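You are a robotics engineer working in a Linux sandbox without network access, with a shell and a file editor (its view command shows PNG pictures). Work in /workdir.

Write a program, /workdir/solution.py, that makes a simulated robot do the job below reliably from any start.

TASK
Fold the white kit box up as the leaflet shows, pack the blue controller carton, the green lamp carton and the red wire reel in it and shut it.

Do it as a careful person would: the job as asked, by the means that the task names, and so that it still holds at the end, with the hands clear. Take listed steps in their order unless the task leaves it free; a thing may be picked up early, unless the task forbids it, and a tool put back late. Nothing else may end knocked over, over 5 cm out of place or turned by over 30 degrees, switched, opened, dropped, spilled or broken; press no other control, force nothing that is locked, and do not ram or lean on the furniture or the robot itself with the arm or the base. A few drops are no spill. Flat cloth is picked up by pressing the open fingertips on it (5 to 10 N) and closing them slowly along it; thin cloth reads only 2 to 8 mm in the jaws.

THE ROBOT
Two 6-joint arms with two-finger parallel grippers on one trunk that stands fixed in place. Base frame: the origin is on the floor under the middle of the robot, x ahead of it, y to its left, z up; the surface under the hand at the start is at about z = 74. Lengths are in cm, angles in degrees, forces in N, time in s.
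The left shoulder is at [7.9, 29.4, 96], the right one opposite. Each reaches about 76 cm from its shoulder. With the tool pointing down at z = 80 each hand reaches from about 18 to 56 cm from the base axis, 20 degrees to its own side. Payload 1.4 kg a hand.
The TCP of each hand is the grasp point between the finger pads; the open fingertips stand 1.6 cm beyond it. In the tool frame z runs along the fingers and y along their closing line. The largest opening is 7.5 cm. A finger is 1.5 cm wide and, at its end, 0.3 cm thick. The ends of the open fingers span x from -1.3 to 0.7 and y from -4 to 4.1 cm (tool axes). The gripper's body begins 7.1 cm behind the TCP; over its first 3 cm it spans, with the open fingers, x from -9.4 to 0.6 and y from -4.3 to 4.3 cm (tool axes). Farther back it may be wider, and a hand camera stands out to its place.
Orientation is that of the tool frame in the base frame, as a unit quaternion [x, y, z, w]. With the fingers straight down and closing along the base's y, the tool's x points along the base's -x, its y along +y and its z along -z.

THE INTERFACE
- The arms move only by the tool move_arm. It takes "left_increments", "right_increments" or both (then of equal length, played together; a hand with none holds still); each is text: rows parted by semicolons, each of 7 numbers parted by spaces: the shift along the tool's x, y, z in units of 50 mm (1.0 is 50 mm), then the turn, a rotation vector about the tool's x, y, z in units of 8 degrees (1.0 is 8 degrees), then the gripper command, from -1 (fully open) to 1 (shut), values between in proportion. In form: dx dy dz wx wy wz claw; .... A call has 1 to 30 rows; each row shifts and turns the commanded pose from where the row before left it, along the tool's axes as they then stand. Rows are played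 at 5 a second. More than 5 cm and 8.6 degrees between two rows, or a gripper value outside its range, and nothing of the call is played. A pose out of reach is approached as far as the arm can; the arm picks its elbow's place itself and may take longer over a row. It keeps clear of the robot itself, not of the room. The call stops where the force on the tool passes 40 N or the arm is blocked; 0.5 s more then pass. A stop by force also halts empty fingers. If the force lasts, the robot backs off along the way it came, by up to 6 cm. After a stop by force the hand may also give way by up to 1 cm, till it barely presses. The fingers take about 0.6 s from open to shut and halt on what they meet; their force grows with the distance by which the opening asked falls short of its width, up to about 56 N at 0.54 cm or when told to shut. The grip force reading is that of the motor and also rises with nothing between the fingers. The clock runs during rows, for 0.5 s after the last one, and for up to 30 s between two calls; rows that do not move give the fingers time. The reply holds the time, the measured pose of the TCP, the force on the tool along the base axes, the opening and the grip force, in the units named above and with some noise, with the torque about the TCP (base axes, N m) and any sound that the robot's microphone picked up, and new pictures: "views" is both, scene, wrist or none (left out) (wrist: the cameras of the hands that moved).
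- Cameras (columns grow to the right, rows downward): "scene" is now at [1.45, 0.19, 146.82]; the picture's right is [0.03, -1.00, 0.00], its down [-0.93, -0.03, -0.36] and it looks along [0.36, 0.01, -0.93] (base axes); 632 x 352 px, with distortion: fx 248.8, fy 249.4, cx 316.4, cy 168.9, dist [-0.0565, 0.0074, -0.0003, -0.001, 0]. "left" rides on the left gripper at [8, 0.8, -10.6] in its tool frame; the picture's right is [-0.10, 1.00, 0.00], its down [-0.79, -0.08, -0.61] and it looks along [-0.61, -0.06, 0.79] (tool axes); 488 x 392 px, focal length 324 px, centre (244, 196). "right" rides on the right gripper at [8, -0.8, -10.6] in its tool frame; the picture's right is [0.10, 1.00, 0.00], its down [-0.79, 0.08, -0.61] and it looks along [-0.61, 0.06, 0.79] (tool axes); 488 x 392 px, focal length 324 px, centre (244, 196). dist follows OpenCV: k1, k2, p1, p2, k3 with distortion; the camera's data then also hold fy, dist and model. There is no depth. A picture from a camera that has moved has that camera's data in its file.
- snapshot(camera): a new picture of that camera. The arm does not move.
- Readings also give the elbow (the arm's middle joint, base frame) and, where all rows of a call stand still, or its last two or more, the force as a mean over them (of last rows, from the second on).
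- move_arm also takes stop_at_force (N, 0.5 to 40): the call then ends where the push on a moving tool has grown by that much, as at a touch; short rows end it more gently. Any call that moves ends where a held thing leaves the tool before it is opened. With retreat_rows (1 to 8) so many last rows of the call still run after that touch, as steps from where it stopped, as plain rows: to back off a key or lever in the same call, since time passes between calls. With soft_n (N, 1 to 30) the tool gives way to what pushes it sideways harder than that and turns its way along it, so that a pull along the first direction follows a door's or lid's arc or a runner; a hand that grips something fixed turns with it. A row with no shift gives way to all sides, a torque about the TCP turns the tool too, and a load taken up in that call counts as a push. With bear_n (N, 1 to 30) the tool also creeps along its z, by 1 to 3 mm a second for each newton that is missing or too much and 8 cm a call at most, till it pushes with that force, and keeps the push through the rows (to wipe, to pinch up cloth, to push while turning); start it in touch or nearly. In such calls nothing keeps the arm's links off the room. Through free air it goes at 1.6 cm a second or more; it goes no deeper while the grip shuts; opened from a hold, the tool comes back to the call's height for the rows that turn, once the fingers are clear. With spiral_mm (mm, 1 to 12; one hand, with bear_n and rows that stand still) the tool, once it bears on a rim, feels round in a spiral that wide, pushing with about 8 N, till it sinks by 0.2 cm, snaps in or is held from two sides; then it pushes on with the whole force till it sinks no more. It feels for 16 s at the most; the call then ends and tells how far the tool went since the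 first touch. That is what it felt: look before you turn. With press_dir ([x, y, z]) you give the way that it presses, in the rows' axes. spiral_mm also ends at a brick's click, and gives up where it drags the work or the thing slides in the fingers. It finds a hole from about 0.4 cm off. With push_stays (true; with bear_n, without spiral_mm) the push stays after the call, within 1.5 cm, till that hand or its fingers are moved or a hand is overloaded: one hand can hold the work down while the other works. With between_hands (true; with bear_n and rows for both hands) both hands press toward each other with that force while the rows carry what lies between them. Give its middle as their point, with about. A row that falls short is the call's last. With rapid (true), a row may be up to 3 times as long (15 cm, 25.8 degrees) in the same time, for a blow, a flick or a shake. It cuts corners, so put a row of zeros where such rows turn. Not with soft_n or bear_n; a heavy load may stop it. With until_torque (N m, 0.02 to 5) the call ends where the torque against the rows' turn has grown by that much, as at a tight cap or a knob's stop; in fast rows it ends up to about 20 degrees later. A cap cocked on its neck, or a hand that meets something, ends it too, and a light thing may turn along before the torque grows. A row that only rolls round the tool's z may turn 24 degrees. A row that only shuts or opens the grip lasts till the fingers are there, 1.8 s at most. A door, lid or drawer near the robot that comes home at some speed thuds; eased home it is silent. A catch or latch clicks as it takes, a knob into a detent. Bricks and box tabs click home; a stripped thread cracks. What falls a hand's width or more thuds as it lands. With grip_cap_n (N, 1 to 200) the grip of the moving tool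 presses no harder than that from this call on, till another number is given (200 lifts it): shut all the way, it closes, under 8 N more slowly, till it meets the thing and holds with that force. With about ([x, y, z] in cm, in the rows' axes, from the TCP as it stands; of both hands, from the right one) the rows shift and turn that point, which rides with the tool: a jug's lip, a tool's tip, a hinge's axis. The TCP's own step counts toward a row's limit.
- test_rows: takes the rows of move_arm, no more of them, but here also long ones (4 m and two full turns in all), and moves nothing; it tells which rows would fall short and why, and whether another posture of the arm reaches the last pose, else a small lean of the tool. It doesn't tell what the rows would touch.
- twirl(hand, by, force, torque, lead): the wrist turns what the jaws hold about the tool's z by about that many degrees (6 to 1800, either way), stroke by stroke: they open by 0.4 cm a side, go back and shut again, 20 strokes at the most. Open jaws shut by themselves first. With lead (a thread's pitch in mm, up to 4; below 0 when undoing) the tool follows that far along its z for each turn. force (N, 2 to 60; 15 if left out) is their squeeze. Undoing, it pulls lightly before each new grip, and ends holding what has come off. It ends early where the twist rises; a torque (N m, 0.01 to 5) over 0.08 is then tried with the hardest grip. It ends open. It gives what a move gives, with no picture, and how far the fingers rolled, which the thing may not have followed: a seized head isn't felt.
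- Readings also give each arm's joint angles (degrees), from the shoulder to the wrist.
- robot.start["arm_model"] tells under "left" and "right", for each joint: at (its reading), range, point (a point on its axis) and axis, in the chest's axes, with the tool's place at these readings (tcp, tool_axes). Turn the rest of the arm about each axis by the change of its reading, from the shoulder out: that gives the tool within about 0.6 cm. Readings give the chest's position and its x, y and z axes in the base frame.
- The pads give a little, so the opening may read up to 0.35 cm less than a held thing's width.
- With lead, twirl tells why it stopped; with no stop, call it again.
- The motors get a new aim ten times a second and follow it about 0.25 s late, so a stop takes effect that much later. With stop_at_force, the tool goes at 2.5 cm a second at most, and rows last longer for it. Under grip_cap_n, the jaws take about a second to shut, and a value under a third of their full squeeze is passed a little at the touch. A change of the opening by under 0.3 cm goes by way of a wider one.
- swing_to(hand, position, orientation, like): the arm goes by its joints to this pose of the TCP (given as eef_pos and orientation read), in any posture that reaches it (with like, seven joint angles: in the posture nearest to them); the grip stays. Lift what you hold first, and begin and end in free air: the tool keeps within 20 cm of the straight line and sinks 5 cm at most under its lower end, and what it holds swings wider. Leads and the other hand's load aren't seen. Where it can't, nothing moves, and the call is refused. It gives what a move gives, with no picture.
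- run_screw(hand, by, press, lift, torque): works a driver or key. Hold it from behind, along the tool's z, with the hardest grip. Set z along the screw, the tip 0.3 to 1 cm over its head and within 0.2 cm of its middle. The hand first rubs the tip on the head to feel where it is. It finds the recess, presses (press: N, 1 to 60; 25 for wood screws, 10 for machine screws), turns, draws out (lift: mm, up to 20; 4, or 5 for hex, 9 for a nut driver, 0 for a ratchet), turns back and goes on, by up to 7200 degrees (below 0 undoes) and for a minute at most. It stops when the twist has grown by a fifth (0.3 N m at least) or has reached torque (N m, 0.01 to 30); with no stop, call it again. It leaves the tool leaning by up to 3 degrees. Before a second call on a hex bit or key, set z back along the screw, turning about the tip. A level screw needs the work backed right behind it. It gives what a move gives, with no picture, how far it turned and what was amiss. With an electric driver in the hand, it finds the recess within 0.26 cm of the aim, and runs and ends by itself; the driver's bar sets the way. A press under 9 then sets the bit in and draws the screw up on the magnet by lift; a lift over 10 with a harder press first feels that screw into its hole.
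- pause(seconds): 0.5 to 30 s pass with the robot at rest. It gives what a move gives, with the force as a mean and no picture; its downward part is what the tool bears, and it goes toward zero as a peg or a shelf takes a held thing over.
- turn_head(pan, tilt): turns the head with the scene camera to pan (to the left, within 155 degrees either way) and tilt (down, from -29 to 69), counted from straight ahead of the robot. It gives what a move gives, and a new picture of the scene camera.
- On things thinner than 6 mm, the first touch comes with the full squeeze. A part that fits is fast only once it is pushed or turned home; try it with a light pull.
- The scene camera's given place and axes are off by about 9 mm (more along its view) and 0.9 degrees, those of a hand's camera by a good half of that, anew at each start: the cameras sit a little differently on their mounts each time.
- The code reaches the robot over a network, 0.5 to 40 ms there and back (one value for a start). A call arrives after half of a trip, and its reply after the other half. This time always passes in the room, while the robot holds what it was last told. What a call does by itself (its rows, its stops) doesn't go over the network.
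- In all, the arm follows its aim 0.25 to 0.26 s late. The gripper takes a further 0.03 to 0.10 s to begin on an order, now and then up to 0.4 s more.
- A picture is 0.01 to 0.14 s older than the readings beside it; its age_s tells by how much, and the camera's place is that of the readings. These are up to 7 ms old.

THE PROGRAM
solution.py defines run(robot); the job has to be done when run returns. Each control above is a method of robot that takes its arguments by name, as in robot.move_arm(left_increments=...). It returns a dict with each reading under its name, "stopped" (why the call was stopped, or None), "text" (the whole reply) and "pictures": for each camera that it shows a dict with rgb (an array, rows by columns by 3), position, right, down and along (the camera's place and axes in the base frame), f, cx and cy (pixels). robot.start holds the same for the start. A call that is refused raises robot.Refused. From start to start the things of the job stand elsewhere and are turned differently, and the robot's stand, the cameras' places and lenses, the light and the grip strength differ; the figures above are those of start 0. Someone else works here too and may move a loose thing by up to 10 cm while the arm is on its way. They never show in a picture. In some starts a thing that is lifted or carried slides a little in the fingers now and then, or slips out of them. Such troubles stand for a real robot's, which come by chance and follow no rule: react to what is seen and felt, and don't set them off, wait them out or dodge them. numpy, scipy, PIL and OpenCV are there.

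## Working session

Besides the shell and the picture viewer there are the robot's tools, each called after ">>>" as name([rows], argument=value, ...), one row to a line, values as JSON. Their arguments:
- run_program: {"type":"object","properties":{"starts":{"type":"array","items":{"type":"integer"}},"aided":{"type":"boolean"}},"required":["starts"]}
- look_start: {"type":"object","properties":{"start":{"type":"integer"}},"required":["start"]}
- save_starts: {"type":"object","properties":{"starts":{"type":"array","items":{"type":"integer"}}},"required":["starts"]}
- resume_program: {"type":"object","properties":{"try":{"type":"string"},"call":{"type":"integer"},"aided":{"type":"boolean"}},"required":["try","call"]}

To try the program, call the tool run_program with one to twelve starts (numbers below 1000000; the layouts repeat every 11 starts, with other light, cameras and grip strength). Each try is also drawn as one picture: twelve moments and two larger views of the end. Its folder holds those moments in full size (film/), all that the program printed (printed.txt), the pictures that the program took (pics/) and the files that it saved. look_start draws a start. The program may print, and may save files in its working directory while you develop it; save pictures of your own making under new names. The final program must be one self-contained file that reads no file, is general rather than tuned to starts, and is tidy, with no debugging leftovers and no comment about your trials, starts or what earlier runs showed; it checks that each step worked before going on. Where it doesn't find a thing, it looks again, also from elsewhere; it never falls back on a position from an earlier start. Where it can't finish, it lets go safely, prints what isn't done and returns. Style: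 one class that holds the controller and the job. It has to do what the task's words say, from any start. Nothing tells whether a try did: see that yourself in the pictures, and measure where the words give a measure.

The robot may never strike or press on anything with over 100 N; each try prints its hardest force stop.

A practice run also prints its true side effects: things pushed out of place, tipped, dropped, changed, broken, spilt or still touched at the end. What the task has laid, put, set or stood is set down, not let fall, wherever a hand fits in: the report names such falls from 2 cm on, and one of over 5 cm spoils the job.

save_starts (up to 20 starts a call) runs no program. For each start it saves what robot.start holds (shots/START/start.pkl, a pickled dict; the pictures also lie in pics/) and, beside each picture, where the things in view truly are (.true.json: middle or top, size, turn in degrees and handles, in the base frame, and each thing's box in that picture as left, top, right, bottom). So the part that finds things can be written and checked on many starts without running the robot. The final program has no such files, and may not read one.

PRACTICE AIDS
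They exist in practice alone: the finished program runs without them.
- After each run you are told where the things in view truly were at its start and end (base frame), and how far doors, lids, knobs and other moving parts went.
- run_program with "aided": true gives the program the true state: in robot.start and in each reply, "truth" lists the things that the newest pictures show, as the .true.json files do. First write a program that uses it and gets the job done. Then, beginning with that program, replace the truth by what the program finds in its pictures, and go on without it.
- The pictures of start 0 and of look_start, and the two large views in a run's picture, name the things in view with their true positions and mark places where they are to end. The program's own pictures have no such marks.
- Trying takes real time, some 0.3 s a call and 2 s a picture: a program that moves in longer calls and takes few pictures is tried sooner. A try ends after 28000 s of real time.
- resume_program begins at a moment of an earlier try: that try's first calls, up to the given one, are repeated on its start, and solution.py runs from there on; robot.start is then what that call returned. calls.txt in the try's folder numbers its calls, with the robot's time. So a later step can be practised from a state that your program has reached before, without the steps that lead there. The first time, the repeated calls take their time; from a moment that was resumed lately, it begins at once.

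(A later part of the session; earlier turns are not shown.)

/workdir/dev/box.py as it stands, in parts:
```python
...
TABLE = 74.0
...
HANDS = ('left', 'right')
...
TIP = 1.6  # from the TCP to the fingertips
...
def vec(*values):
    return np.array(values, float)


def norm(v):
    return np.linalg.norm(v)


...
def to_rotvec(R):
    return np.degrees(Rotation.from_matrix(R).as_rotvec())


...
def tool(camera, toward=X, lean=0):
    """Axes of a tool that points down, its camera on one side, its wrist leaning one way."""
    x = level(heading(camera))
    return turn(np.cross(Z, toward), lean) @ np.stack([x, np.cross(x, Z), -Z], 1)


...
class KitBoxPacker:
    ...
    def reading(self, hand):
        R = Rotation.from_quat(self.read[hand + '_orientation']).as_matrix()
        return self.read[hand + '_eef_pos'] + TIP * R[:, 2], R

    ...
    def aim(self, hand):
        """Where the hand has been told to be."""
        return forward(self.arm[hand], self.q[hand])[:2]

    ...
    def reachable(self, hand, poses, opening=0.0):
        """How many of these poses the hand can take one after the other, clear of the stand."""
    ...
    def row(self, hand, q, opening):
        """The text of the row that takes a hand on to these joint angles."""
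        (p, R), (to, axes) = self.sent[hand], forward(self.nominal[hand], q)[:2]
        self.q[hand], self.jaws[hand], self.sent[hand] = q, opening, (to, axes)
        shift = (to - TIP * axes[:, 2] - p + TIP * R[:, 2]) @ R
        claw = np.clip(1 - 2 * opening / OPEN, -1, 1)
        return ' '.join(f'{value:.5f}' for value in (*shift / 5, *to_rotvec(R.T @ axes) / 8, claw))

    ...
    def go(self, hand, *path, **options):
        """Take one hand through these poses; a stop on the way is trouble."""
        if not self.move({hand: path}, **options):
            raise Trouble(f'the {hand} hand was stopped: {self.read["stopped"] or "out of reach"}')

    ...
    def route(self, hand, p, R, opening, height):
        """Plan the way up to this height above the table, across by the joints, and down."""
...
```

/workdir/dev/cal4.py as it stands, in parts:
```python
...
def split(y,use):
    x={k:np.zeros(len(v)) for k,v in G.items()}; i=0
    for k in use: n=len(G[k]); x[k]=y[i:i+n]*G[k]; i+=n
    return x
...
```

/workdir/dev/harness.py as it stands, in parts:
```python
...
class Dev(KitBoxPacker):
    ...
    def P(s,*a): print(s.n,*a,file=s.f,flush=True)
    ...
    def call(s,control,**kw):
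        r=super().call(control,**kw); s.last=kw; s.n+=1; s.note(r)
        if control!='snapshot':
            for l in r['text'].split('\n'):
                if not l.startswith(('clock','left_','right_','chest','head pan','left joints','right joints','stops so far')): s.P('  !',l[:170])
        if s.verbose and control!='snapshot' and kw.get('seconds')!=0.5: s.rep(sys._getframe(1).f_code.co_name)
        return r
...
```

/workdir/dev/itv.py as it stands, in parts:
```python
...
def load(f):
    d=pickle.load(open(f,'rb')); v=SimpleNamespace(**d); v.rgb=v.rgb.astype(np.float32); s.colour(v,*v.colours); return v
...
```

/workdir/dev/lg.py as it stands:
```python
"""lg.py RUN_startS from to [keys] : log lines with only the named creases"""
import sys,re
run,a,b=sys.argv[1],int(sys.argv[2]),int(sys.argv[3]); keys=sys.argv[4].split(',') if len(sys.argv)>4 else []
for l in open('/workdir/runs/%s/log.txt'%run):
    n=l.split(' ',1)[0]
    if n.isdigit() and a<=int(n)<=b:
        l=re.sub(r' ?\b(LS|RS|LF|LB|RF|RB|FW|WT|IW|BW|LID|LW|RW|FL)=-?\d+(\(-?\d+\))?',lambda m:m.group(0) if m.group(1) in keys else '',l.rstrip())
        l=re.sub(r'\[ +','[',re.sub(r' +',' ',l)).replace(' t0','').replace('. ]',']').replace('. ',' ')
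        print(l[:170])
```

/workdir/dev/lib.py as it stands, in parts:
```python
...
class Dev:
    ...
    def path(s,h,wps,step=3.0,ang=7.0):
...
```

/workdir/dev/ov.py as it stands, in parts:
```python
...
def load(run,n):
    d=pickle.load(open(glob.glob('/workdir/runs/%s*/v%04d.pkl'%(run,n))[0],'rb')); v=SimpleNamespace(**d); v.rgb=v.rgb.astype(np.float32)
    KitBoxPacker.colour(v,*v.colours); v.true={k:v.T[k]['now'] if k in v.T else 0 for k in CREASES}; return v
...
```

```bash
cd /workdir && grep -E "^(60[5-9]|61[0-6]) " runs/081_start48/log.txt | cut -c1-260; echo; grep -n "MARK [67]" runs/081_start59/log.txt runs/081_start49/log.txt; cat dev/harness.py | head -90
```

```text
605 fold_up/pinch r[ 0.1 27.8 -0.1] F[-2 -2 22] w5.8 LS=89 RS=90 LF=90 LB=86 RF=90 RB=87 FW=90 WT=85 IW=95 B36.9,0.5,180 t0
606 fold_up/pinch r[ 0.1 27.8 -0.1] F[-1 -2 24] w5.8 LS=89 RS=90 LF=90 LB=86 RF=90 RB=87 FW=90 WT=85 IW=95 B36.9,0.5,180 t0
607 fold_up/pinch r[ 0.1 27.8 -0.2] F[-1 -1 26] w5.8 LS=89 RS=90 LF=90 LB=86 RF=90 RB=87 FW=90 WT=85 IW=95 B36.9,0.5,180 t0
608 fold_up/pinch r[ 0.2 27.6 -0.2] F[-4  2 23] w5.7 LS=89 RS=90 LF=90 LB=86 RF=90 RB=87 FW=90 WT=85 IW=95 B36.9,0.5,180 t0
609 fold_up/pinch r[ 0.1 26.8 -0.3] F[-2 -1 23] w3.6 LS=89 RS=90 LF=90 LB=86 RF=90 RB=87 FW=90 WT=85 IW=95 B37.0,0.4,180 t0
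610 fold_up/pinch r[ 0.  26.2 -0.1] F[-3 -5 22] w2.2 LS=89 RS=90 LF=90 LB=86 RF=90 RB=87 FW=90 WT=85 IW=95 B37.0,0.4,180 t0
611 fold_up/pinch r[ 0.  26.1 -0.2] F[-2 -4 22] w0.0 LS=89 RS=90 LF=90 LB=86 RF=90 RB=87 FW=90 WT=85 IW=95 B37.0,0.2,180 t0
612 fold_up/pinch r[ 0.  27.   2.2] F[-3 -1 -2] w5.6 LS=89 RS=90 LF=90 LB=86 RF=90 RB=87 FW=90 WT=85 IW=95 B37.0,0.2,180 t0
613 fold_up/pinch r[-0.7 26.1  8.2] F[ 0  0 -1] w5.6 LS=89 RS=90 LF=90 LB=86 RF=90 RB=87 FW=90 WT=85 IW=95 B37.0,0.2,180 t0
616 look r 0.93 box [  37.     0.2 -180.3] err [-0.  -0.  -0.3] FW=88 WT=86 IW=94 RS=90 RF=90 RB=88 LS=95(89) LF=90 LB=97(86)

runs/081_start59/log.txt:488:590 MARK 6 fold the double front wall clock 972.5 real 1153
runs/081_start59/log.txt:534:644 MARK 7 fold the flap clock 1054.8 real 1232
runs/081_start49/log.txt:474:575 MARK 6 fold the double front wall clock 951.5 real 1128
runs/081_start49/log.txt:522:631 MARK 7 fold the flap clock 1035.2 real 1216
"""dev wrapper: logs against truth, checkpoints and resume"""
import sys,glob,pickle,time,traceback,os
sys.path.insert(0,'/workdir/dev')
from box import *
np.set_printoptions(precision=2,suppress=True,linewidth=200)
SH={'left side':'LS','right side':'RS','left front ear':'LF','left back ear':'LB','right front ear':'RF','right back ear':'RB','front wall':'FW','wall top':'WT','inner wall':'IW','back wall':'BW','lid':'LID','left wing':'LW','right wing':'RW','flap':'FL'}
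class Dev(KitBoxPacker):
    last={}; until=None; watch=(); verbose=False
    def __init__(s,robot):
        s.f=open('log.txt','a'); s.t0=time.time()
        if 'arm_model' in robot.start and robot.start['clock']<0.01:
            s.n=0; s.T={}; s.stage=0; super().__init__(robot); s.note(robot.start)
        else:
            key=(round(robot.start['clock'],1),tuple(robot.start['left_eef_pos']),tuple(robot.start['right_eef_pos'])); best=None
            for f in sorted(glob.glob('/workdir/runs/*/ck*.key')):
                k=pickle.load(open(f,'rb')); d=abs(k[0]-key[0])+norm(np.subtract(k[1],key[1]))+norm(np.subtract(k[2],key[2]))
                if best is None or d<=best[0]: best=d,f
            assert best[0]<0.6,best
            s.__dict__.update(pickle.load(open(best[1][:-4]+'.pkl','rb'))); s.robot=robot; s.P('resumed',best); s.__dict__.setdefault('lead',{h:np.zeros(3) for h in HANDS}); s.__dict__.setdefault('loose',set(ITEMS)); s.__dict__.setdefault('working',{}); s.__dict__.setdefault('carrying',None); s.__dict__.setdefault('reel_end',None); s.bend={k:v*(abs(v)>3.9) for k,v in s.bend.items()}
    def P(s,*a): print(s.n,*a,file=s.f,flush=True)
    def note(s,r):
        for t in r.get('truth') or []:
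            s.T[t['name'].replace('white kit box ','').replace('lid wing','wing').replace('lid flap','flap').replace('white kit box','box')]=t
    def call(s,control,**kw):
        r=super().call(control,**kw); s.last=kw; s.n+=1; s.note(r)
        if control!='snapshot':
            for l in r['text'].split('\n'):
                if not l.startswith(('clock','left_','right_','chest','head pan','left joints','right joints','stops so far')): s.P('  !',l[:170])
        if s.verbose and control!='snapshot' and kw.get('seconds')!=0.5: s.rep(sys._getframe(1).f_code.co_name)
        return r
    def rep(s,tag=''):
        st=[f.name for f in traceback.extract_stack() if f.filename.endswith('box.py') and f.name not in('call','play','move','go','persist')]
        b=s.T.get('box'); t=' '
        for h in HANDS if s.box is not None else ():
            p,R=s.pose(h); Rb=turn(Z,s.box[2])
            if p[2]<TABLE+14 and (h+'_increments' in s.last or 'seconds' in s.last or not s.verbose): t+='%s%s F%s w%.1f '%(h[0],((p-s.at(0,0,0))@Rb).round(1),(s.force(h)@Rb).round(0).astype(int),s.width(h))
        s.P('/'.join(st[-2:])+t+' '.join('%s=%.0f'%(SH[k],s.T[k]['now']) for k in s.watch if k in s.T and abs(s.T[k]['now'])>1.5),*(['B%.1f,%.1f,%d t%d'%(*b['centre'][:2],b['yaw'],b['tilt'])] if b else []))
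    def view(s,name):
        v=super().view(name)
        pickle.dump(dict(name=v.name,p=v.p,R=v.R,lens=v.lens,dist=v.dist,mask=v.mask,rgb=v.rgb.astype(np.uint8),colours=s.colours[name],box=s.box,bend=dict(s.bend),T=dict(s.T)),open('v%04d.pkl'%s.n,'wb')); return v
    def compare(s):
        b=s.T.get('box')
        t='box %s'%s.box.round(1)+(' err %s'%vec(*(s.box[:2]-b['centre'][:2]),wrap(s.box[2]-b['yaw'])).round(1) if b else '')
        return t+' '+' '.join('%s=%.0f%s'%(SH[k],v,'(%.0f)'%s.T[k]['now'] if k in s.T and abs(v-s.T[k]['now'])>2.5 else '') for k,v in s.bend.items() if abs(v)>3 or abs(s.T.get(k,{'now':0})['now'])>3)
    def look(s,*a,**kw):
        f=super().look(*a,**kw); s.P('look',''.join(c[0] for c in a),'%.2f'%f.share,s.compare()); return f
    def survey(s):
        super().survey(); s.P('survey',s.compare(),'edge',s.table_edge,'leaflet',s.leaflet)
    def calibrate(s):
        t=time.time(); super().calibrate(); s.P('calibrated',s.compare(),len(s.sightings[-1][1]),'tips',[len(v) for v in s.tips.values()],'%.0fs'%(time.time()-t),*[(s.nominal[h].at-s.arm[h].at).round(1) for h in HANDS])
    def find_item(s,view,name,height=0.):
        p=super().find_item(view,name,height); t=s.T.get(name)
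        s.P('item',name[:4],view.name[0],None if p is None else p.round(1),'' if p is None or not t else 'err %s'%vec(*(p[:2]-t['centre'][:2]),0 if name==REEL else wrap(2*(p[2]-t['yaw']))/2).round(1)); return p
    def persist(s,action,*a,**kw):
        def logged(*a):
            try: return action(*a)
            except Trouble as e:
                s.P('TROUBLE',e,[f.name for f in traceback.extract_tb(e.__traceback__)][1:]); s.rep()
                if getattr(s,'strict',False): raise RuntimeError(e)
                raise
        return super().persist(logged,*a,**kw)
    def mark(s,tag):
        s.call('pause',seconds=0.5); s.P('MARK',tag,'clock',s.read['clock'],'real %.0f'%(time.time()-s.t0))
        pickle.dump((round(s.read['clock'],1),tuple(s.read['left_eef_pos']),tuple(s.read['right_eef_pos'])),open('ck%04d.key'%s.n,'wb'))
        d={k:v for k,v in s.__dict__.items() if k not in('robot','f','t0','until','watch','verbose','strict')}; d['read']={k:v for k,v in s.read.items() if k not in('pictures','truth')}
        pickle.dump(d,open('ck%04d.pkl'%s.n,'wb'))
    def work(s):
        steps=s.steps()
        try:
            while s.stage<min(len(steps),s.until or 99):
                s.working={}; steps[s.stage][1](); s.stage+=1; s.mark('%d %s'%(s.stage,steps[s.stage-1][0]))
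        except Exception as e:
            s.P('FAILED',repr(e)[:100],[(f.name,f.lineno) for f in traceback.extract_tb(e.__traceback__)][-4:]); print('FAILED',str(e)[:80])
class Dropper(Dev):
    """lets items go on the way into the box: drops = {name: [(x, y in box frame), ...]}"""
    drops={}
    def travel(s,goals,height=10,**kw):
        name=sys._getframe(1).f_locals.get('name')
        if s.carrying and sys._getframe(1).f_code.co_name=='pack' and s.drops.get(name):
            (hand,(p,R,o)),=goals.items(); x,y,spin=s.drops[name].pop(0)
            super().travel({hand:(s.at(x,y,6.9),turn(Z,spin)@R,0)},height); s.carrying=None
            s.move({hand:[(*s.aim(hand),OPEN)]},wait=4); s.view('scene'); t=s.T[name]
            s.P('DROPPED',name[:4],(x,y),'->',((np.array(t['centre'])-s.at(0,0,0))@turn(Z,s.box[2])).round(1),'tilt',t['tilt'],'yaw',t['yaw'])
            raise Trouble('simulated slip')
        return super().travel(goals,height,**kw)
```

```bash
cd /workdir && for r in 59:591:616 49:576:600; do IFS=: read s a b <<< $r; python3 dev/lg.py 081_start$s $a $b FL,LID,BW | grep -v hardest| cut -c1-110; echo; done; grep -E "calibrated" runs/081_start48/log.txt runs/081_start59/log.txt runs/081_start49/log.txt | cut -c1-250; for d in runs/081_* runs/078_*; do echo -n "$(basename $d): "; awk '/MARK 6/{f=1} /MARK 7/{f=0} f&&/pinch\/settle/{n++} f&&/look r/{m++} END{print n, m}' $d/log.txt; done
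```

```text
591 look 0.73 box [37.1 1.5 -179.4] err [0.5 0.1 -0.4]
592 approach/travel r[0.1 26 7.2] F[0 0 1] w5.7 B36.6,1.4,-179
595 look r 0.78 box [37.1 1.4 -179.4] err [0.5 -0 -0.4]
596 pinch/settle r[0.1 26.3 1.5] F[0 0 2] w5.7 B36.6,1.4,-179
597 pinch/press r[0.1 26.3 0.3] F[0 0 1] w5.7 B36.6,1.4,-179
598 pinch/press r[0.1 26.3 -0.2] F[-3 0 21] w5.7 B36.6,1.4,-179
599 pinch/press r[0.2 26.3 -0.2] F[-2 0 23] w5.7 B36.6,1.4,-179
600 fold_up/pinch r[0.2 26.2 -0.2] F[-2 5 24] w5.7 B36.6,1.4,-179
601 fold_up/pinch r[0.2 25.9 -0.2] F[-1 3 23] w5.1 B36.6,1.4,-179
602 fold_up/pinch r[0.2 25.9 0] F[-2 2 23] w5.1 FL=6 B36.6,1.4,-179
603 fold_up/pinch r[0.2 25.9 0.2] F[-1 2 23] w5.1 FL=11 B36.6,1.4,-179
604 fold_up/pinch r[0.2 25.8 0.4] F[0 3 23] w5.0 FL=16 B36.6,1.4,-179
605 fold_up/pinch r[0.2 25.7 0.6] F[-1 1 24] w5.0 FL=22 B36.6,1.4,-179
606 fold_up/pinch r[0.2 26 0.7] F[0 2 18] w4.1 FL=24 B36.6,1.4,-179
607 fold_up/pinch r[0.2 26.1 0.8] F[-1 1 21] w3.9 FL=27 B36.6,1.4,-179
608 fold_up/pinch r[0.2 25.9 0.9] F[0 1 20] w3.9 FL=32 B36.6,1.4,-179
609 fold_up/pinch r[0.2 25.8 1.1] F[0 -1 23] w3.9 FL=36 B36.6,1.4,-179
610 fold_up/pinch r[0.3 25.7 1.2] F[0 0 22] w3.9 FL=40 B36.6,1.4,-179
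611 fold_up/pinch r[0.2 25.8 1.2] F[0 -1 22] w3.9 FL=41 B36.6,1.4,-179
612 fold_up/pinch r[-0.1 26.1 2.7] F[0 1 -1] w5.7 FL=18 B36.5,1.5,-179
613 fold_up/pinch r[0 26.6 7.1] F[-3 -1 -1] w5.7 FL=18 B36.5,1.5,-179
616 look r 0.82 box [37.1 1.5 -179.3] err [0.6 0 -0.3] FL=16

576 look 0.91 box [37.4 1 -177.2] err [-0.6 0.1 -0.2]
577 approach/travel r[0.2 26.2 7.1] F[0 0 1] w5.7 B38.0,0.9,-177
580 look r 0.92 box [37.5 0.9 -177.2] err [-0.5 0 -0.2]
581 pinch/settle r[0.3 26.3 1.4] F[1 0 0] w5.7 B38.0,0.9,-177
582 pinch/settle r[-0.2 26.2 1.3] F[2 0 0] w5.7 B38.0,0.9,-177
583 pinch/press r[-0 26.2 0.3] F[0 0 1] w5.7 B38.0,0.9,-177
584 pinch/press r[-0 26.3 -0.2] F[0 0 19] w5.7 B38.0,0.9,-177
585 pinch/press r[-0.1 26.3 -0.2] F[0 0 23] w5.7 B38.0,0.9,-177
586 fold_up/pinch r[-0.1 26.2 -0.2] F[-1 5 22] w5.7 B38.0,0.9,-177
587 fold_up/pinch r[-0 25.8 -0.2] F[-2 2 22] w4.8 B38.0,0.9,-178
588 fold_up/pinch r[-0 25.8 -0] F[0 1 21] w4.8 FL=5 B38.0,0.9,-178
589 fold_up/pinch r[-0 25.8 0.1] F[0 2 23] w4.8 FL=10 B38.0,0.9,-178
590 fold_up/pinch r[-0 25.7 0.3] F[1 1 22] w4.8 FL=15 B38.0,0.9,-178
591 fold_up/pinch r[0 25.6 0.5] F[0 2 23] w4.7 FL=20 B38.0,0.9,-178
592 fold_up/pinch r[-0 25.8 0.7] F[-4 -1 20] w4.2 FL=24 B38.0,0.9,-178
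593 fold_up/pinch r[0 25.8 0.7] F[0 2 21] w4.0 FL=27 B38.0,0.9,-178
594 fold_up/pinch r[0.1 25.7 0.9] F[0 0 21] w4.0 FL=31 B38.0,0.9,-178
595 fold_up/pinch r[-0 25.7 1] F[-1 0 24] w4.0 FL=36 B38.0,0.9,-178
596 fold_up/pinch r[0.1 25.6 1.1] F[-1 0 24] w4.0 FL=40 B38.0,0.9,-178
597 fold_up/pinch r[-0 25.6 1.2] F[0 0 22] w4.0 FL=40 B38.0,0.9,-177
598 fold_up/pinch r[-0.2 25.8 2.6] F[-1 1 -3] w5.7 FL=17 B38.0,1.1,-177
599 fold_up/pinch r[-0.2 26.3 7.1] F[-3 -1 0] w5.7 FL=17 B38.0,1.1,-177

runs/081_start48/log.txt:50 calibrated box [  42.7   13.1 -117.1] err [ 0.1  0.2 -0.1]  15 tips [2, 2] 76s [-0.   0.4  0.3  1.5 -0.9  1.7] [-0.   0.1  0.  -3.2  0.4  0.3]
runs/081_start48/log.txt:167 calibrated box [ 36.2   0.1 -91.6] err [-0.   0.1 -0.6]  15 tips [2, 2] 79s [ 0.1  0.6  0.1  1.6 -1.   1.8] [-0.   0.2 -0.  -3.   0.3  0.2]
runs/081_start59/log.txt:50 calibrated box [  43.3   13.1 -117.1] err [ 0.7  0.2 -0.1]  15 tips [2, 2] 97s [-0.1  0.4  0.1  1.3 -0.9  1.8] [ 0.2 -0.2 -0.1 -3.2  0.4  1.1]
runs/081_start59/log.txt:166 calibrated box [ 35.5  -0.1 -92.4] err [ 0.5  0.1 -0.4]  15 tips [2, 2] 80s [ 0.   0.6  0.1  1.4 -0.9  1.9] [ 0.2  0.1 -0.2 -2.9  0.2  1.3]
runs/081_start49/log.txt:50 calibrated box [  42.6    6.3 -112.6] err [-0.4  0.2  0.4]  14 tips [2, 2] 81s [ 0.1  0.2  0.7 -0.3  0.8  1.8] [ 1.3  0.   0.6  0.4  3.1 -5.7]
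runs/081_start49/log.txt:146 calibrated box [ 35.7  -0.4 -88.8] err [-0.5  0.1  0.2]  15 tips [2, 2] 92s [0.2 0.3 0.4 0.1 0.3 2. ] [ 1.5  0.5  0.3  0.7  2.9 -5.5]
081_start48: 30 71
081_start49: 2 3
081_start50: 2 3
081_start51: 6 7
081_start52: 2 3
081_start53: 4 5
081_start54: 2 3
081_start55: 4 5
081_start56: 2 3
081_start57: 3 5
081_start58: 2 3
081_start59: 1 3
078_start36: 1 3
078_start37: 4 5
078_start38: 2 3
078_start39: 2 3
078_start40: 2 3
078_start41: 4 5
078_start42: 2 3
078_start43: 4 5
078_start44: 2 3
078_start45: 2 3
078_start46: 4 5
078_start47: 4 5
```

```bash
cd /workdir && grep -nE "^[0-9]+ +! " runs/081_start48/log.txt | grep -v hardest | cut -c1-220 | head -20; python3 dev/lg.py 081_start48 275 310 RS | grep -v hardest | cut -c1-150
```

```text
198:264   ! stopped in row 1 (right hand): the force on the tool passed its limit at 40 N (the readings are from after the stop); the commanded pose is now the measured one
224:291   ! stopped in row 3 (right hand): the held thing left the tool; the commanded pose is now the measured one
474:576   ! heard: click, click
712:857   ! stopped (right hand): the force on the tool passed its limit at 40 N (the readings are from after the stop); the commanded pose is now the measured one
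275 pinch/settle r[11.6 -0.3 1.2] F[0 0 2] w6.7 B36.1,0.2,-91
276 pinch/settle r[11.3 0.2 1.3] F[1 -3 0] w6.7 B36.1,0.2,-91
277 pinch/press r[11.3 0.1 0.1] F[1 1 1] w6.7 B36.1,0.2,-91
278 pinch/press r[11.4 -0.1 -0.3] F[0 3 22] w6.7 B36.1,0.2,-91
279 fold_up/pinch r[11.3 -0.1 -0.3] F[5 3 24] w6.7 B36.1,0.2,-91
280 fold_up/pinch r[11 -0.1 -0.3] F[1 3 23] w5.8 B36.0,0.1,-91
281 fold_up/pinch r[10.8 -0 -0] F[4 3 22] w5.7 RS=5 B36.0,0.1,-91
282 fold_up/pinch r[10.8 -0.1 0.2] F[3 2 23] w5.7 RS=10 B36.0,0.1,-91
283 fold_up/pinch r[10.8 -0 0.4] F[2 2 23] w5.7 RS=16 B36.0,0.1,-91
284 fold_up/pinch r[10.7 -0 0.6] F[2 2 23] w5.6 RS=20 B36.0,0.1,-91
285 fold_up/pinch r[11.1 -0.1 0.8] F[0 2 22] w4.8 RS=24 B36.0,0.1,-91
286 fold_up/pinch r[11 -0.1 0.9] F[-1 1 23] w4.8 RS=27 B36.0,0.1,-91
287 fold_up/pinch r[10.9 -0.1 1.1] F[0 0 21] w4.8 RS=32 B36.0,0.1,-91
288 fold_up/pinch r[10.8 -0.1 1.3] F[0 1 21] w4.7 RS=36 B36.0,0.1,-91
289 fold_up/pinch r[10.6 -0.2 1.4] F[-1 1 22] w4.7 RS=40 B36.0,0.1,-91
290 fold_up/pinch r[10.7 -0.1 1.5] F[-1 2 23] w4.7 RS=40 B36.0,0.1,-91
290 TROUBLE the right hand cannot reach [36.1 -10.3 77.2] ['fold_side', 'fold_up', 'pinch', 'move', 'plan']
290 <lambda> r[10.7 -0.1 1.5] F[-1 2 23] w4.7 RS=40 B36.0,0.1,-91
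291 ! stopped in row 3 (right hand): the held thing left the tool; the commanded pose is now the measured one
291 retire/travel r[9.4 0.5 0.9] F[0 -3 -2] w0.0 RS=15 B36.0,0.4,-91
292 retire/travel r[9.2 1 5.8] F[-2 3 0] w0.0 RS=15 B36.0,0.4,-91
293 retire/travel RS=15 B36.0,0.4,-91
294 look 0.84 box [36.1 0.6 -91.1] err [0.1 0.2 -0.1] RS=16
295 retire/travel RS=15 B36.0,0.4,-91
296 approach/travel l[-2.6 -0.1 8.8] F[0 -1 0] w0.0 RS=15 B36.0,0.4,-91
299 look l 0.79 box [36.1 0.6 -91.1] err [0.1 0.2 -0.1] RS=15
300 hold/settle l[-1.8 0 1.7] F[0 1 2] w0.0 RS=15 B36.0,0.4,-91
301 hold/settle l[-1.6 -0 1.5] F[-2 -1 1] w0.0 RS=15 B36.0,0.4,-91
302 hold/press l[-1.5 -0.1 0.5] F[-2 -1 1] w0.0 RS=15 B36.0,0.4,-91
303 hold/press l[-1.9 -0.4 -0.2] F[-5 2 24] w0.0 RS=15 B36.0,0.4,-91
304 slip_under/travel r[16.2 -0.3 2.8] F[-1 0 0] w0.0 RS=15 B36.0,0.4,-91
305 slip_under/settle r[16.2 -0.2 1.3] F[-1 0 3] w0.0 RS=15 B36.0,0.4,-91
306 slip_under/settle r[15.9 -0.1 0.6] F[1 -2 2] w0.0 RS=15 B36.0,0.4,-91
307 overbend/slip_under r[14.1 -0.2 0.5] F[0 -1 1] w0.0 RS=15 B36.0,0.4,-91
308 fold_up/overbend r[10.7 -0.2 4.3] F[4 -2 1] w0.0 RS=68 B36.0,0.4,-91
309 follow/steer r[10.1 -0.2 4.3] F[4 -1 0] w0.0 RS=75 B36.0,0.4,-91
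310 follow/steer r[8.5 -0 4.4] F[2 -3 2] w0.0 RS=94 B36.0,0.4,-91
```

```bash
cd /workdir && cat > dev/offs.py <<'E'
import sys,glob,pickle
sys.path.insert(0,'/workdir/dev')
from box import *
for d in sorted(sum([glob.glob('/workdir/runs/%s*'%r) for r in sys.argv[1].split(',')],[])):
    out=[]
    for f in sorted(glob.glob(d+'/ck*.pkl')):
        k=pickle.load(open(f,'rb')); o=''
        for h in HANDS:
            R=Rotation.from_quat(k['read'][h+'_orientation']).as_matrix(); p=k['read'][h+'_eef_pos']+TIP*R[:,2]
            o+='%.1f/%.0f '%(norm(p-k['sent'][h][0]),norm(to_rotvec(R.T@k['sent'][h][1])))
        out.append(o.strip().replace('0.','.'))
    print(d[-7:],'|'.join(out))
E
python3 dev/offs.py 081,078
```

```text
start36 .3/1 .4/1|.1/1 .2/1|.2/1 .6/1|.2/0 .4/1|.2/0 .5/0|.2/1 .6/1|.3/0 .7/1|.1/0 .7/1|.3/1 .7/1|.2/1 .5/1|.2/1 .5/0|.2/1 .5/1|.3/0 .4/1
start37 .1/0 .2/1|.3/0 .3/1|.3/0 .4/1|.4/1 .4/1|.5/0 .5/1|.2/1 .1/0|.1/1 .2/1|.3/1 .1/1|.5/1 .1/1|.3/1 .2/1|.3/1 .3/1|.1/1 .1/1|.4/1 .2/1
start38 .2/1 .3/1|.3/1 .1/0|.3/0 .1/1|.4/1 .4/1|.1/0 .3/1|.4/1 .1/0|.1/1 .1/0|.4/1 .3/1|.3/1 .4/0|.2/1 .6/1|.1/1 .3/1|.1/1 .3/0|.2/1 .3/1
start39 .2/0 .2/1|.2/1 .5/0|.4/0 .5/0|.3/1 .3/1|.3/1 .4/1|.2/1 .1/0|.4/1 .4/0|.3/1 .4/1|.3/0 .4/0|.1/1 .1/1|.1/1 .3/1|.1/1 .2/1|.4/1 .2/0
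start40 .4/0 .3/0|.3/1 .3/1|.3/1 .3/1|.2/0 .3/1|.4/1 .3/0|.2/0 .1/0|.2/1 .2/1|.2/1 .3/0|.2/1 .3/1|.2/1 .1/0|.2/1 .3/1|.2/1 .2/1|.3/1 .4/1
start41 .3/1 .2/1|.4/1 .2/1|.3/1 .3/1|.4/1 .1/1|.4/1 .4/0|.1/1 .2/0|.3/1 .2/1|.3/1 .4/0|.4/1 .3/1|.4/1 .1/1|.4/0 .2/1|.1/0 .2/1|.2/1 .3/0
start42 .2/0 .4/0|.3/1 .2/1|.3/1 .2/1|.4/1 .2/1|.4/0 .4/0|.3/1 .2/0|.4/0 .4/1|.4/0 .3/1|.4/1 .4/1|.3/1 .2/1|.3/1 .3/1|.3/1 .4/1|.5/1 .3/1
start43 .3/0 .4/1|.1/1 .4/0|.6/0 .3/1|.4/1 .4/1|.4/1 .1/1|.5/1 .2/0|.4/1 .3/1|.3/1 .3/1|.4/1 .5/1|.2/1 .2/0|.4/1 .4/1|.4/1 .3/1|.5/1 .1/1
start44 .1/0 .2/1|.3/0 .2/1|.2/0 .3/1|.1/0 .3/1|.2/0 .1/1|.1/0 .3/0|.2/1 .3/1|.3/0 .4/0|.4/0 .3/0|.1/1 .1/1|.1/1 .2/1|.1/1 .1/1|.4/0 .4/0
start45 .2/0 .2/1|.4/1 .2/0|.3/1 .2/1|.2/0 .2/1|.4/1 .1/0|.4/0 .2/1|.3/1 .2/0|.4/0 .1/0|.4/1 .2/1|.5/1 .2/0|.5/1 .2/1|.4/0 .2/1|.4/0 .1/1
start46 .5/0 .5/0|.6/1 .5/0|.2/1 .3/1|.5/0 .2/1|.3/1 .4/0|.6/1 .6/1|.9/1 .2/1|.5/1 .3/1|.8/1 .4/1|.6/2 .2/0|.4/1 .3/1|.5/1 .5/1|.8/1 .1/0
start47 .1/0 .1/1|.2/1 .2/1|.2/1 .1/1|.2/0 .2/1|.2/1 .2/0|.1/0 .1/0|.2/1 .2/1|.2/1 .3/1|.1/1 .2/0|.3/1 .1/0|.3/0 .3/1|.1/1 .1/1|.2/1 .0/0
start48 .3/1 .2/1|.4/1 .1/1|.2/1 1.6/3|.2/1 1.6/3|.3/1 1.5/3|.4/1 1.4/3
start49 .1/1 .5/0|.2/1 .2/1|.4/1 .2/1|.4/1 .3/1|.3/1 .3/1|.3/1 .1/1|.3/1 .3/1|.4/1 .1/1|.6/1 .3/1|.2/1 .4/1|.3/1 .3/1|.3/0 .2/0|.3/1 .3/1
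start50 .2/0 .3/1|.3/1 .3/1|.3/1 .3/1|.5/1 .3/1|.3/1 .4/0|.3/1 .1/0|.5/1 .3/0|.3/1 .4/0|.2/1 .1/0|.4/1 .2/1|.3/0 .1/1|.3/0 .0/1|.2/1 .3/0
start51 .1/0 .4/1|.2/1 .1/0|.2/1 .3/1|.5/0 .2/1|.4/1 .3/0|.2/1 .1/1|.4/1 .4/0|.2/1 .1/1|.3/1 .6/1|.4/1 .0/0|.4/1 .3/1|.4/1 .1/1|.4/2 .3/1
start52 .5/0 .4/1|.4/1 .2/1|.4/0 .3/1|.5/1 .3/1|.4/0 .4/1|.3/1 .2/0|.2/1 .3/1|.4/1 .1/1|.5/1 .1/1|.5/0 .3/1|.2/0 .5/1|.3/0 .3/1|.1/1 .3/1
start53 .4/0 .3/1|.2/1 .4/1|.3/0 .5/1|.2/1 .3/1|.3/1 .4/0|.2/1 .6/0|.3/1 .5/1|.3/1 .4/1|.3/1 .4/1|.3/2 .0/0|.3/2 .3/1|.3/1 .3/1|.4/1 .5/1
start54 .4/1 .3/1|.3/1 .1/1|.3/1 .3/1|.3/1 .4/0|.5/1 .3/0|.1/1 .2/0|.3/1 .2/1|.2/1 .4/1|.3/1 .1/1|.1/1 .3/1|.3/1 .3/1|.3/1 .1/1|.1/1 .6/0
start55 .5/1 .3/0|.1/1 .4/1|.3/1 .4/1|.5/0 .5/1|.5/0 .1/1|.5/1 .2/0|.4/1 .3/1|.2/1 .3/1|.3/1 .5/1|.3/0 .3/1|.3/0 .2/0|.3/0 .3/1|.2/0 .4/1
start56 .3/0 .1/1|.4/1 .3/1|.2/1 .5/1|.3/0 .3/1|.2/0 .1/1|.2/0 .2/1|.6/1 .1/1|.4/1 .2/1|.5/1 .2/1|.3/1 .1/0|.2/1 .3/1|.0/0 .3/1|.1/0 .6/1
start57 .0/1 .4/1|.2/1 .4/1|.2/1 .5/1|.3/1 .4/1|.5/1 .2/1|.6/1 .3/1|.2/1 .4/0|.5/1 .5/1|.4/1 .5/1|.6/0 .3/1
start58 .2/0 .2/0|.2/0 .4/1|.2/0 .3/1|.1/1 .3/1|.3/0 .3/1|.3/1 .1/0|.4/1 .3/1|.4/1 .3/1|.4/1 .4/1|.3/0 .2/1|.3/0 .2/1|.2/0 .2/1|.5/1 .4/0
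start59 .2/0 .3/1|.1/1 .3/1|.1/1 .3/1|.2/0 .4/1|.4/1 .3/1|.1/1 .1/1|.2/1 .3/1|.2/1 .2/1|.2/1 .3/1|.4/1 .1/1|.3/0 .3/1|.0/1 .1/1|.2/1 .2/1
```

```bash
cd /workdir && python3 dev/lg.py 081_start57 50 75 | grep -v hardest | cut -c1-150;  python3 dev/lg.py 081_start57 886 921 | grep -v hardest | cut -c1-200; sed -n '895,897p' runs/081_start57/calls.txt | cut -c1-300; grep -E "survey" runs/081_start57/log.txt | cut -c1-200
```

```text
50 look 0.85 box [37.4 6.4 -94.1] err [0.2 -0.7 -0.1]
50 calibrated box [37.8 7 -94.1] err [0.6 -0.1 -0.1] 14 tips [2, 2] 83s [0.7 -0 -0.1 -4.2 1.4 -1.7] [-1 0.2 0.5 -1 -2.7 0.2]
51 item blue s [23.3 28.5 27.2] err [0.9 0 -3.8]
51 item gree s [21.8 -28.6 74.4] err [0.4 0 -1.6]
51 item red s [54.7 -27.2 0] err [0.2 -0.2 0]
52 draw_in/travel r[36.5 -13.7 5] F[0 1 1] w0.0 B37.2,7.1,-94
53 draw_in/press r[36.5 -13.7 2] F[0 0 1] w0.0 B37.2,7.1,-94
54 draw_in/press r[36.6 -13.1 1.7] F[0 -1 2] w0.0 B37.2,7.1,-94
55 draw_in/press r[36.5 -12.7 1.4] F[0 -1 0] w0.0 B37.2,7.1,-94
56 draw_in/press r[36.4 -11.9 1] F[1 -1 2] w0.0 B37.2,7.1,-94
57 draw_in/press r[36.3 -11.2 0.6] F[0 1 0] w0.0 B37.2,7.1,-94
58 draw_in/press r[36.3 -10.5 0.3] F[-1 0 2] w0.0 B37.2,7.1,-94
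58 TROUBLE the right hand finds nothing to press on ['clear_table', 'park', 'pick', 'draw_in', 'press']
58 prepare r[36.3 -10.5 0.3] F[-1 0 2] w0.0 B37.2,7.1,-94
59 back_off/withdraw r[36.3 -10.3 0.5] F[0 1 -2] w0.0 B37.2,7.1,-94
60 back_off/withdraw r[36.3 -10.3 0.5] F[0 2 -2] w0.0 B37.2,7.1,-94
61 back_off/withdraw r[36.1 -9.2 7.9] F[-1 -1 -2] w0.0 B37.2,7.1,-94
62 retire/travel B37.2,7.1,-94
63 item blue s [23.4 28.5 28.2] err [1 -0 -2.8]
63 item gree s None
63 item red s [54.7 -27.2 0] err [0.2 -0.2 0]
65 item gree r None
67 item gree l None
68 locate/travel B37.2,7.1,-94
69 item gree s None
71 item gree r None
73 item gree l None
74 locate/travel B37.2,7.1,-94
75 item gree s None
886 retire/travel B35.5,1.8,179
887 MARK 10 pack the blue controller carton clock 1363.6 real 1539
888 look 0.81 box [35.9 1.7 -181] err [0.4 -0.1 0]
889 item gree s None
889 item red s [28.6 -37.6 0] err [0.2 0.1 0]
891 item gree r None
893 item gree l None
894 locate/travel B35.5,1.8,179
895 item gree s [19.7 -35.3 78.8] err [1 -0 -7.2]
896 retire/travel B35.5,1.8,179
897 ! right hand out of reach, approached as far as the arm can: row 18 (row 18: the arm would meet the robot's body; short by 1.3 cm and 0.0 degrees)
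897 draw_in/travel r[14.3 36.9 7.9] F[-1 -1 0] w0.0 B35.5,1.8,179
897 TROUBLE a hand was stopped on its way: out of reach ['pack', 'pick', 'draw_in', 'travel']
897 <lambda> r[14.3 36.9 7.9] F[-1 -1 0] w0.0 B35.5,1.8,179
898 back_off/withdraw r[14.2 37 8] F[-1 0 -2] w0.0 B35.5,1.8,179
899 back_off/withdraw r[14.1 37 8] F[-1 0 0] w0.0 B35.5,1.8,179
900 back_off/withdraw B35.5,1.8,179
901 retire/travel B35.5,1.8,179
902 look 0.80 box [36 1.7 -181] err [0.5 -0.1 -0]
903 item gree s None
903 item red s [28.6 -37.6 0] err [0.2 0.1 0]
905 item gree r None
907 item gree l None
908 locate/travel B35.5,1.8,179
909 item gree s None
911 item gree r None
913 item gree l None
914 locate/travel B35.5,1.8,179
915 item gree s None
917 item gree r [19.1 -35.2 86.6] err [0.4 0.1 0.6]
918 retire/travel B35.5,1.8,179
919 ! right hand out of reach, approached as far as the arm can: row 18 (row 18: the arm would meet the robot's body; short by 2.0 cm and 0.0 degrees)
919 draw_in/travel r[14.3 37.1 7.9] F[-2 0 0] w0.0 B35.5,1.8,179
919 TROUBLE a hand was stopped on its way: out of reach ['pack', 'pick', 'draw_in', 'travel']
919 <lambda> r[14.3 37.1 7.9] F[-2 0 0] w0.0 B35.5,1.8,179
920 back_off/withdraw r[14.1 37.1 8] F[0 0 -2] w0.0 B35.5,1.8,179
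921 back_off/withdraw r[14.1 37.1 8.1] F[0 0 -2] w0.0 B35.5,1.8,179
895 1368.8 s snapshot
896 1370.9 s move_arm
897 1376.4 s move_arm
1 survey/travel  B37.2,7.1,-94 t0
2 prepare/survey  B37.2,7.1,-94 t0
3 survey box [ 37.1   6.8 -94. ] err [-0.1 -0.3 -0. ]  edge 19.0 leaflet 70.0
```

View /workdir/runs/081_start57/film.png

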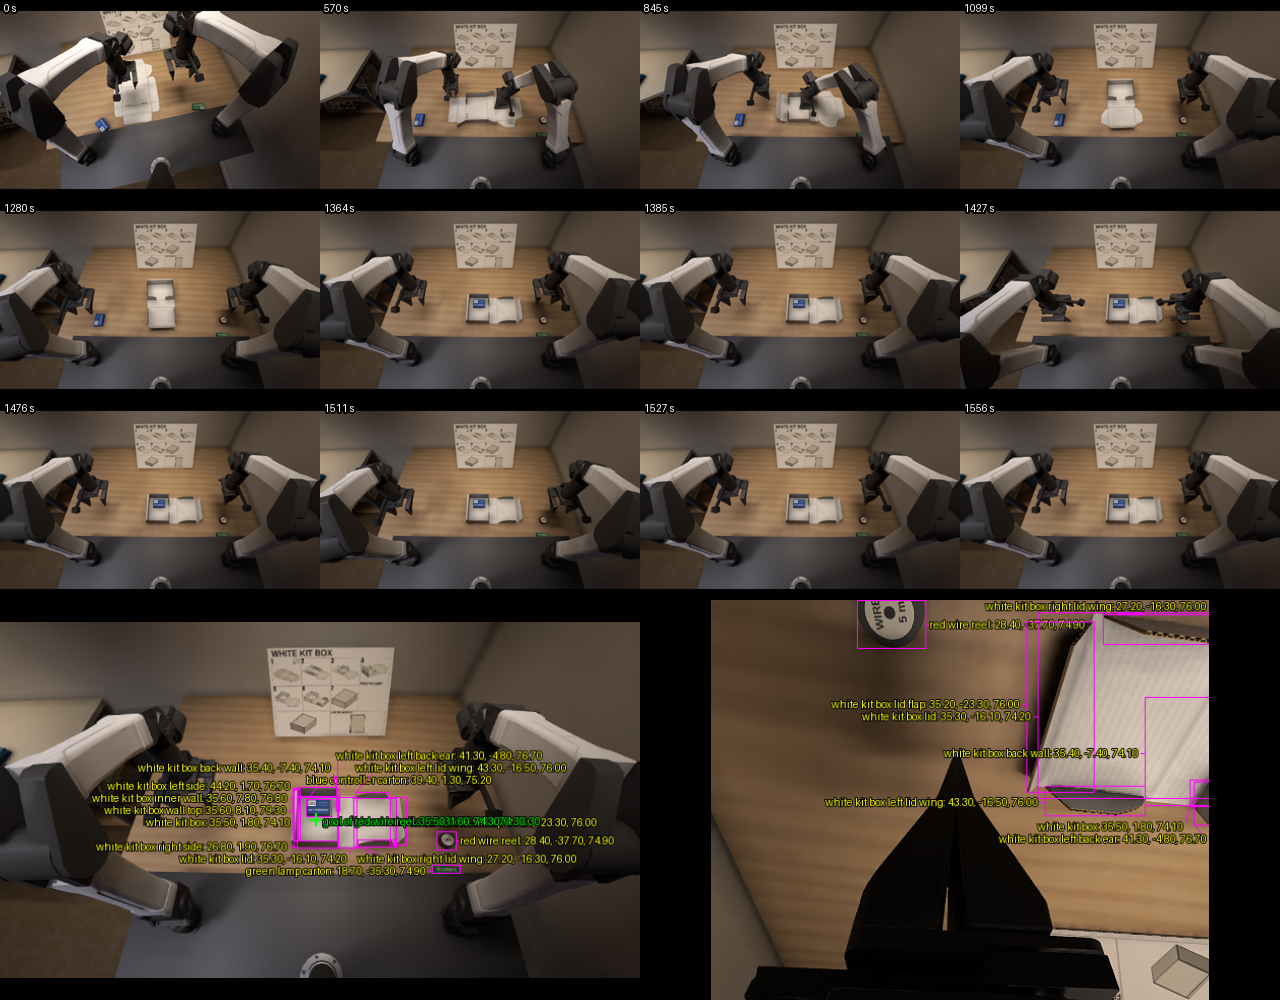

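```bash
cd /workdir
cat > solution.py <<'E'
import sys; sys.path.insert(0,'/workdir/dev')
from harness import *
import copy
def run(robot):
    s=Dev(robot); s.verbose=False
    def test(hand,plan):
        keep=dict(s.q),dict(s.jaws),dict(s.sent)
        rows=';'.join(s.row(hand,*r) for r in plan); s.q,s.jaws,s.sent=keep
        return robot.test_rows(**{hand+'_increments':rows})
    first=True
    for x,y in ((18.7,-35.3),(18.5,-28),(18.5,-20),(18.5,-8)):
      p=vec(x,y,TABLE+1.8)
      for lean in (0,15,30,45):
        o=''
        for cam in (-X,Y,-Y):
            R=tool(cam,X,lean)
            mine=s.reachable('right',[(p+6*Z,R),(p,R),(p+3*X,R)])
            try:
                plan=s.route('right',p,R,0,8); r=test('right',plan[-1:])
                if first: s.P(r); first=False
                o+=' | %d %s'%(mine,r['text'].replace('\n',' ')[:150])
            except Trouble as e: o+=' | %d noik'%mine
            except robot.Refused as e: o+=' | ref %s'%str(e)[:80]
        s.P(x,y,lean,o)
    def gap(tag):
        s.call('pause',seconds=1); p,R=s.reading('right'); s.P(tag,(p-s.sent['right'][0]).round(2),to_rotvec(R@s.sent['right'][1].T).round(1),s.read['clock'])
    gap('start')
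    s.call('move_arm',right_increments='0.3 0.2 0 0.3 0 0 1'); gap('desync')
    p,R=s.sent['right']
    r=s.call('swing_to',hand='right',position=list(p-TIP*R[:,2]),orientation=list(Rotation.from_matrix(R).as_quat()),like=s.read['right_joint angles']); s.P(r['text'][:600]); gap('swung')
    for d in (X,-X,Y,-Y,Z,-Z):
        s.go('right',(s.aim('right')[0]+4*d,s.aim('right')[1])); gap('moved')
E
```

```text
(no output)
```

>>> resume_program(try="081_start57", call=887, aided=true)

```text
start 57: the program ran to its end; ended at 1386 s after 57 calls; force stops 0; side effects: none; picture: runs/082_start57/film.png
truly, at the start (base frame, cm): white kit box middle [37.2, 7.1, 74.1], turned -94.0 degrees; blue controller carton middle [22.4, 28.5, 74.9], turned -149.0 degrees; white kit box inside top [37.4, 7.1, 74.3], turned -94.0 degrees; green lamp carton middle [21.4, -28.6, 74.9], turned -104.0 degrees; red wire reel middle [54.5, -27.0, 74.9], turned -81.0 degrees; white kit box front wall middle [28.0, 7.7, 74.1], turned to -0.0 degrees (shut 90.0, open 0.0); white kit box wall top middle [25.1, 7.8, 74.1], turned to -0.0 degrees (shut 90.0, open 0.0); white kit box inner wall middle [22.3, 8.0, 74.1], turned to -0.0 degrees (shut 90.0, open 0.0); white kit box left front ear middle [28.7, 18.8, 74.1], turned to -0.0 degrees (shut 90.0, open 0.0); white kit box left side middle [37.9, 18.3, 74.1], turned to -0.0 degrees (shut 90.0, open 0.0); white kit box right front ear middle [27.3, -3.5, 74.1], turned to -0.0 degrees (shut 90.0, open 0.0); white kit box right side middle [36.5, -4.1, 74.1], turned to -0.0 degrees (shut 90.0, open 0.0); white kit box back wall middle [46.4, 6.5, 74.1], turned to -0.0 degrees (shut 90.0, open 0.0); white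 kit box left back ear middle [47.1, 17.7, 74.1], turned to 0.0 degrees (shut 90.0, open 0.0); white kit box right back ear middle [45.7, -4.7, 74.1], turned to 0.0 degrees (shut 90.0, open 0.0); white kit box lid middle [55.1, 6.0, 74.1], turned to -0.0 degrees (shut 90.0, open 0.0)
truly, at the end (base frame, cm): white kit box middle [35.5, 1.8, 74.1], turned 179.0 degrees; blue controller carton middle [39.4, 1.3, 75.2], turned 90.0 degrees; white kit box inside top [35.5, 1.6, 74.3], turned 179.0 degrees; green lamp carton middle [18.7, -35.3, 74.9], turned -94.0 degrees; red wire reel middle [28.4, -37.7, 74.9], turned -170.0 degrees; white kit box lid flap middle [35.2, -23.3, 76.0], turned to 60.4 degrees (shut 90.0, open 0.0); white kit box right lid wing middle [27.2, -16.3, 76.0], turned to 92.0 degrees (shut 90.0, open 0.0); white kit box lid middle [35.3, -16.1, 74.2], turned to 0.0 degrees (shut 90.0, open 0.0); white kit box left lid wing middle [43.3, -16.5, 76.0], turned to 96.4 degrees (shut 90.0, open 0.0); white kit box wall top middle [35.6, 8.1, 79.3], turned to 83.3 degrees (shut 90.0, open 0.0); white kit box right front ear middle [29.8, 8.2, 76.8], turned to 89.6 degrees (shut 90.0, open 0.0); white kit box front wall middle [35.6, 8.5, 76.7], turned to 89.5 degrees (shut 90.0, open 0.0); white kit box inner wall middle [35.6, 7.8, 76.8], turned to 95.9 degrees (shut 90.0, open 0.0); white kit box left front ear middle [41.3, 8.1, 76.7], turned to 89.6 degrees (shut 90.0, open 0.0); white kit box back wall middle [35.4, -7.4, 74.1], turned to 0.0 degrees (shut 90.0, open 0.0); white kit box right back ear middle [29.6, -4.6, 76.8], turned to 87.3 degrees (shut 90.0, open 0.0)
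truly, parts that move: white kit box front wall turns from 90 (shut) to 0 (open) degrees: -0 at the start, -0.8 to 90.7 on the way, 89.5 at the end; white kit box wall top turns from 90 (shut) to 0 (open) degrees: -0 at the start, -1.1 to 92.4 on the way, 83.3 at the end; white kit box inner wall turns from 90 (shut) to 0 (open) degrees: -0 at the start, -0.1 to 107.9 on the way, 95.9 at the end; white kit box left front ear turns from 90 (shut) to 0 (open) degrees: -0 at the start, -44.9 to 155.8 on the way, 89.6 at the end; white kit box left side turns from 90 (shut) to 0 (open) degrees: -0 at the start, -0 to 151.1 on the way, 90.1 at the end; white kit box right front ear turns from 90 (shut) to 0 (open) degrees: -0 at the start, -60.2 to 158.7 on the way, 89.6 at the end; white kit box right side turns from 90 (shut) to 0 (open) degrees: -0 at the start, -0 to 155.4 on the way, 88.9 at the end; white kit box back wall turns from 90 (shut) to 0 (open) degrees: -0 at the start, -2.1 to 1 on the way, 0 at the end
```

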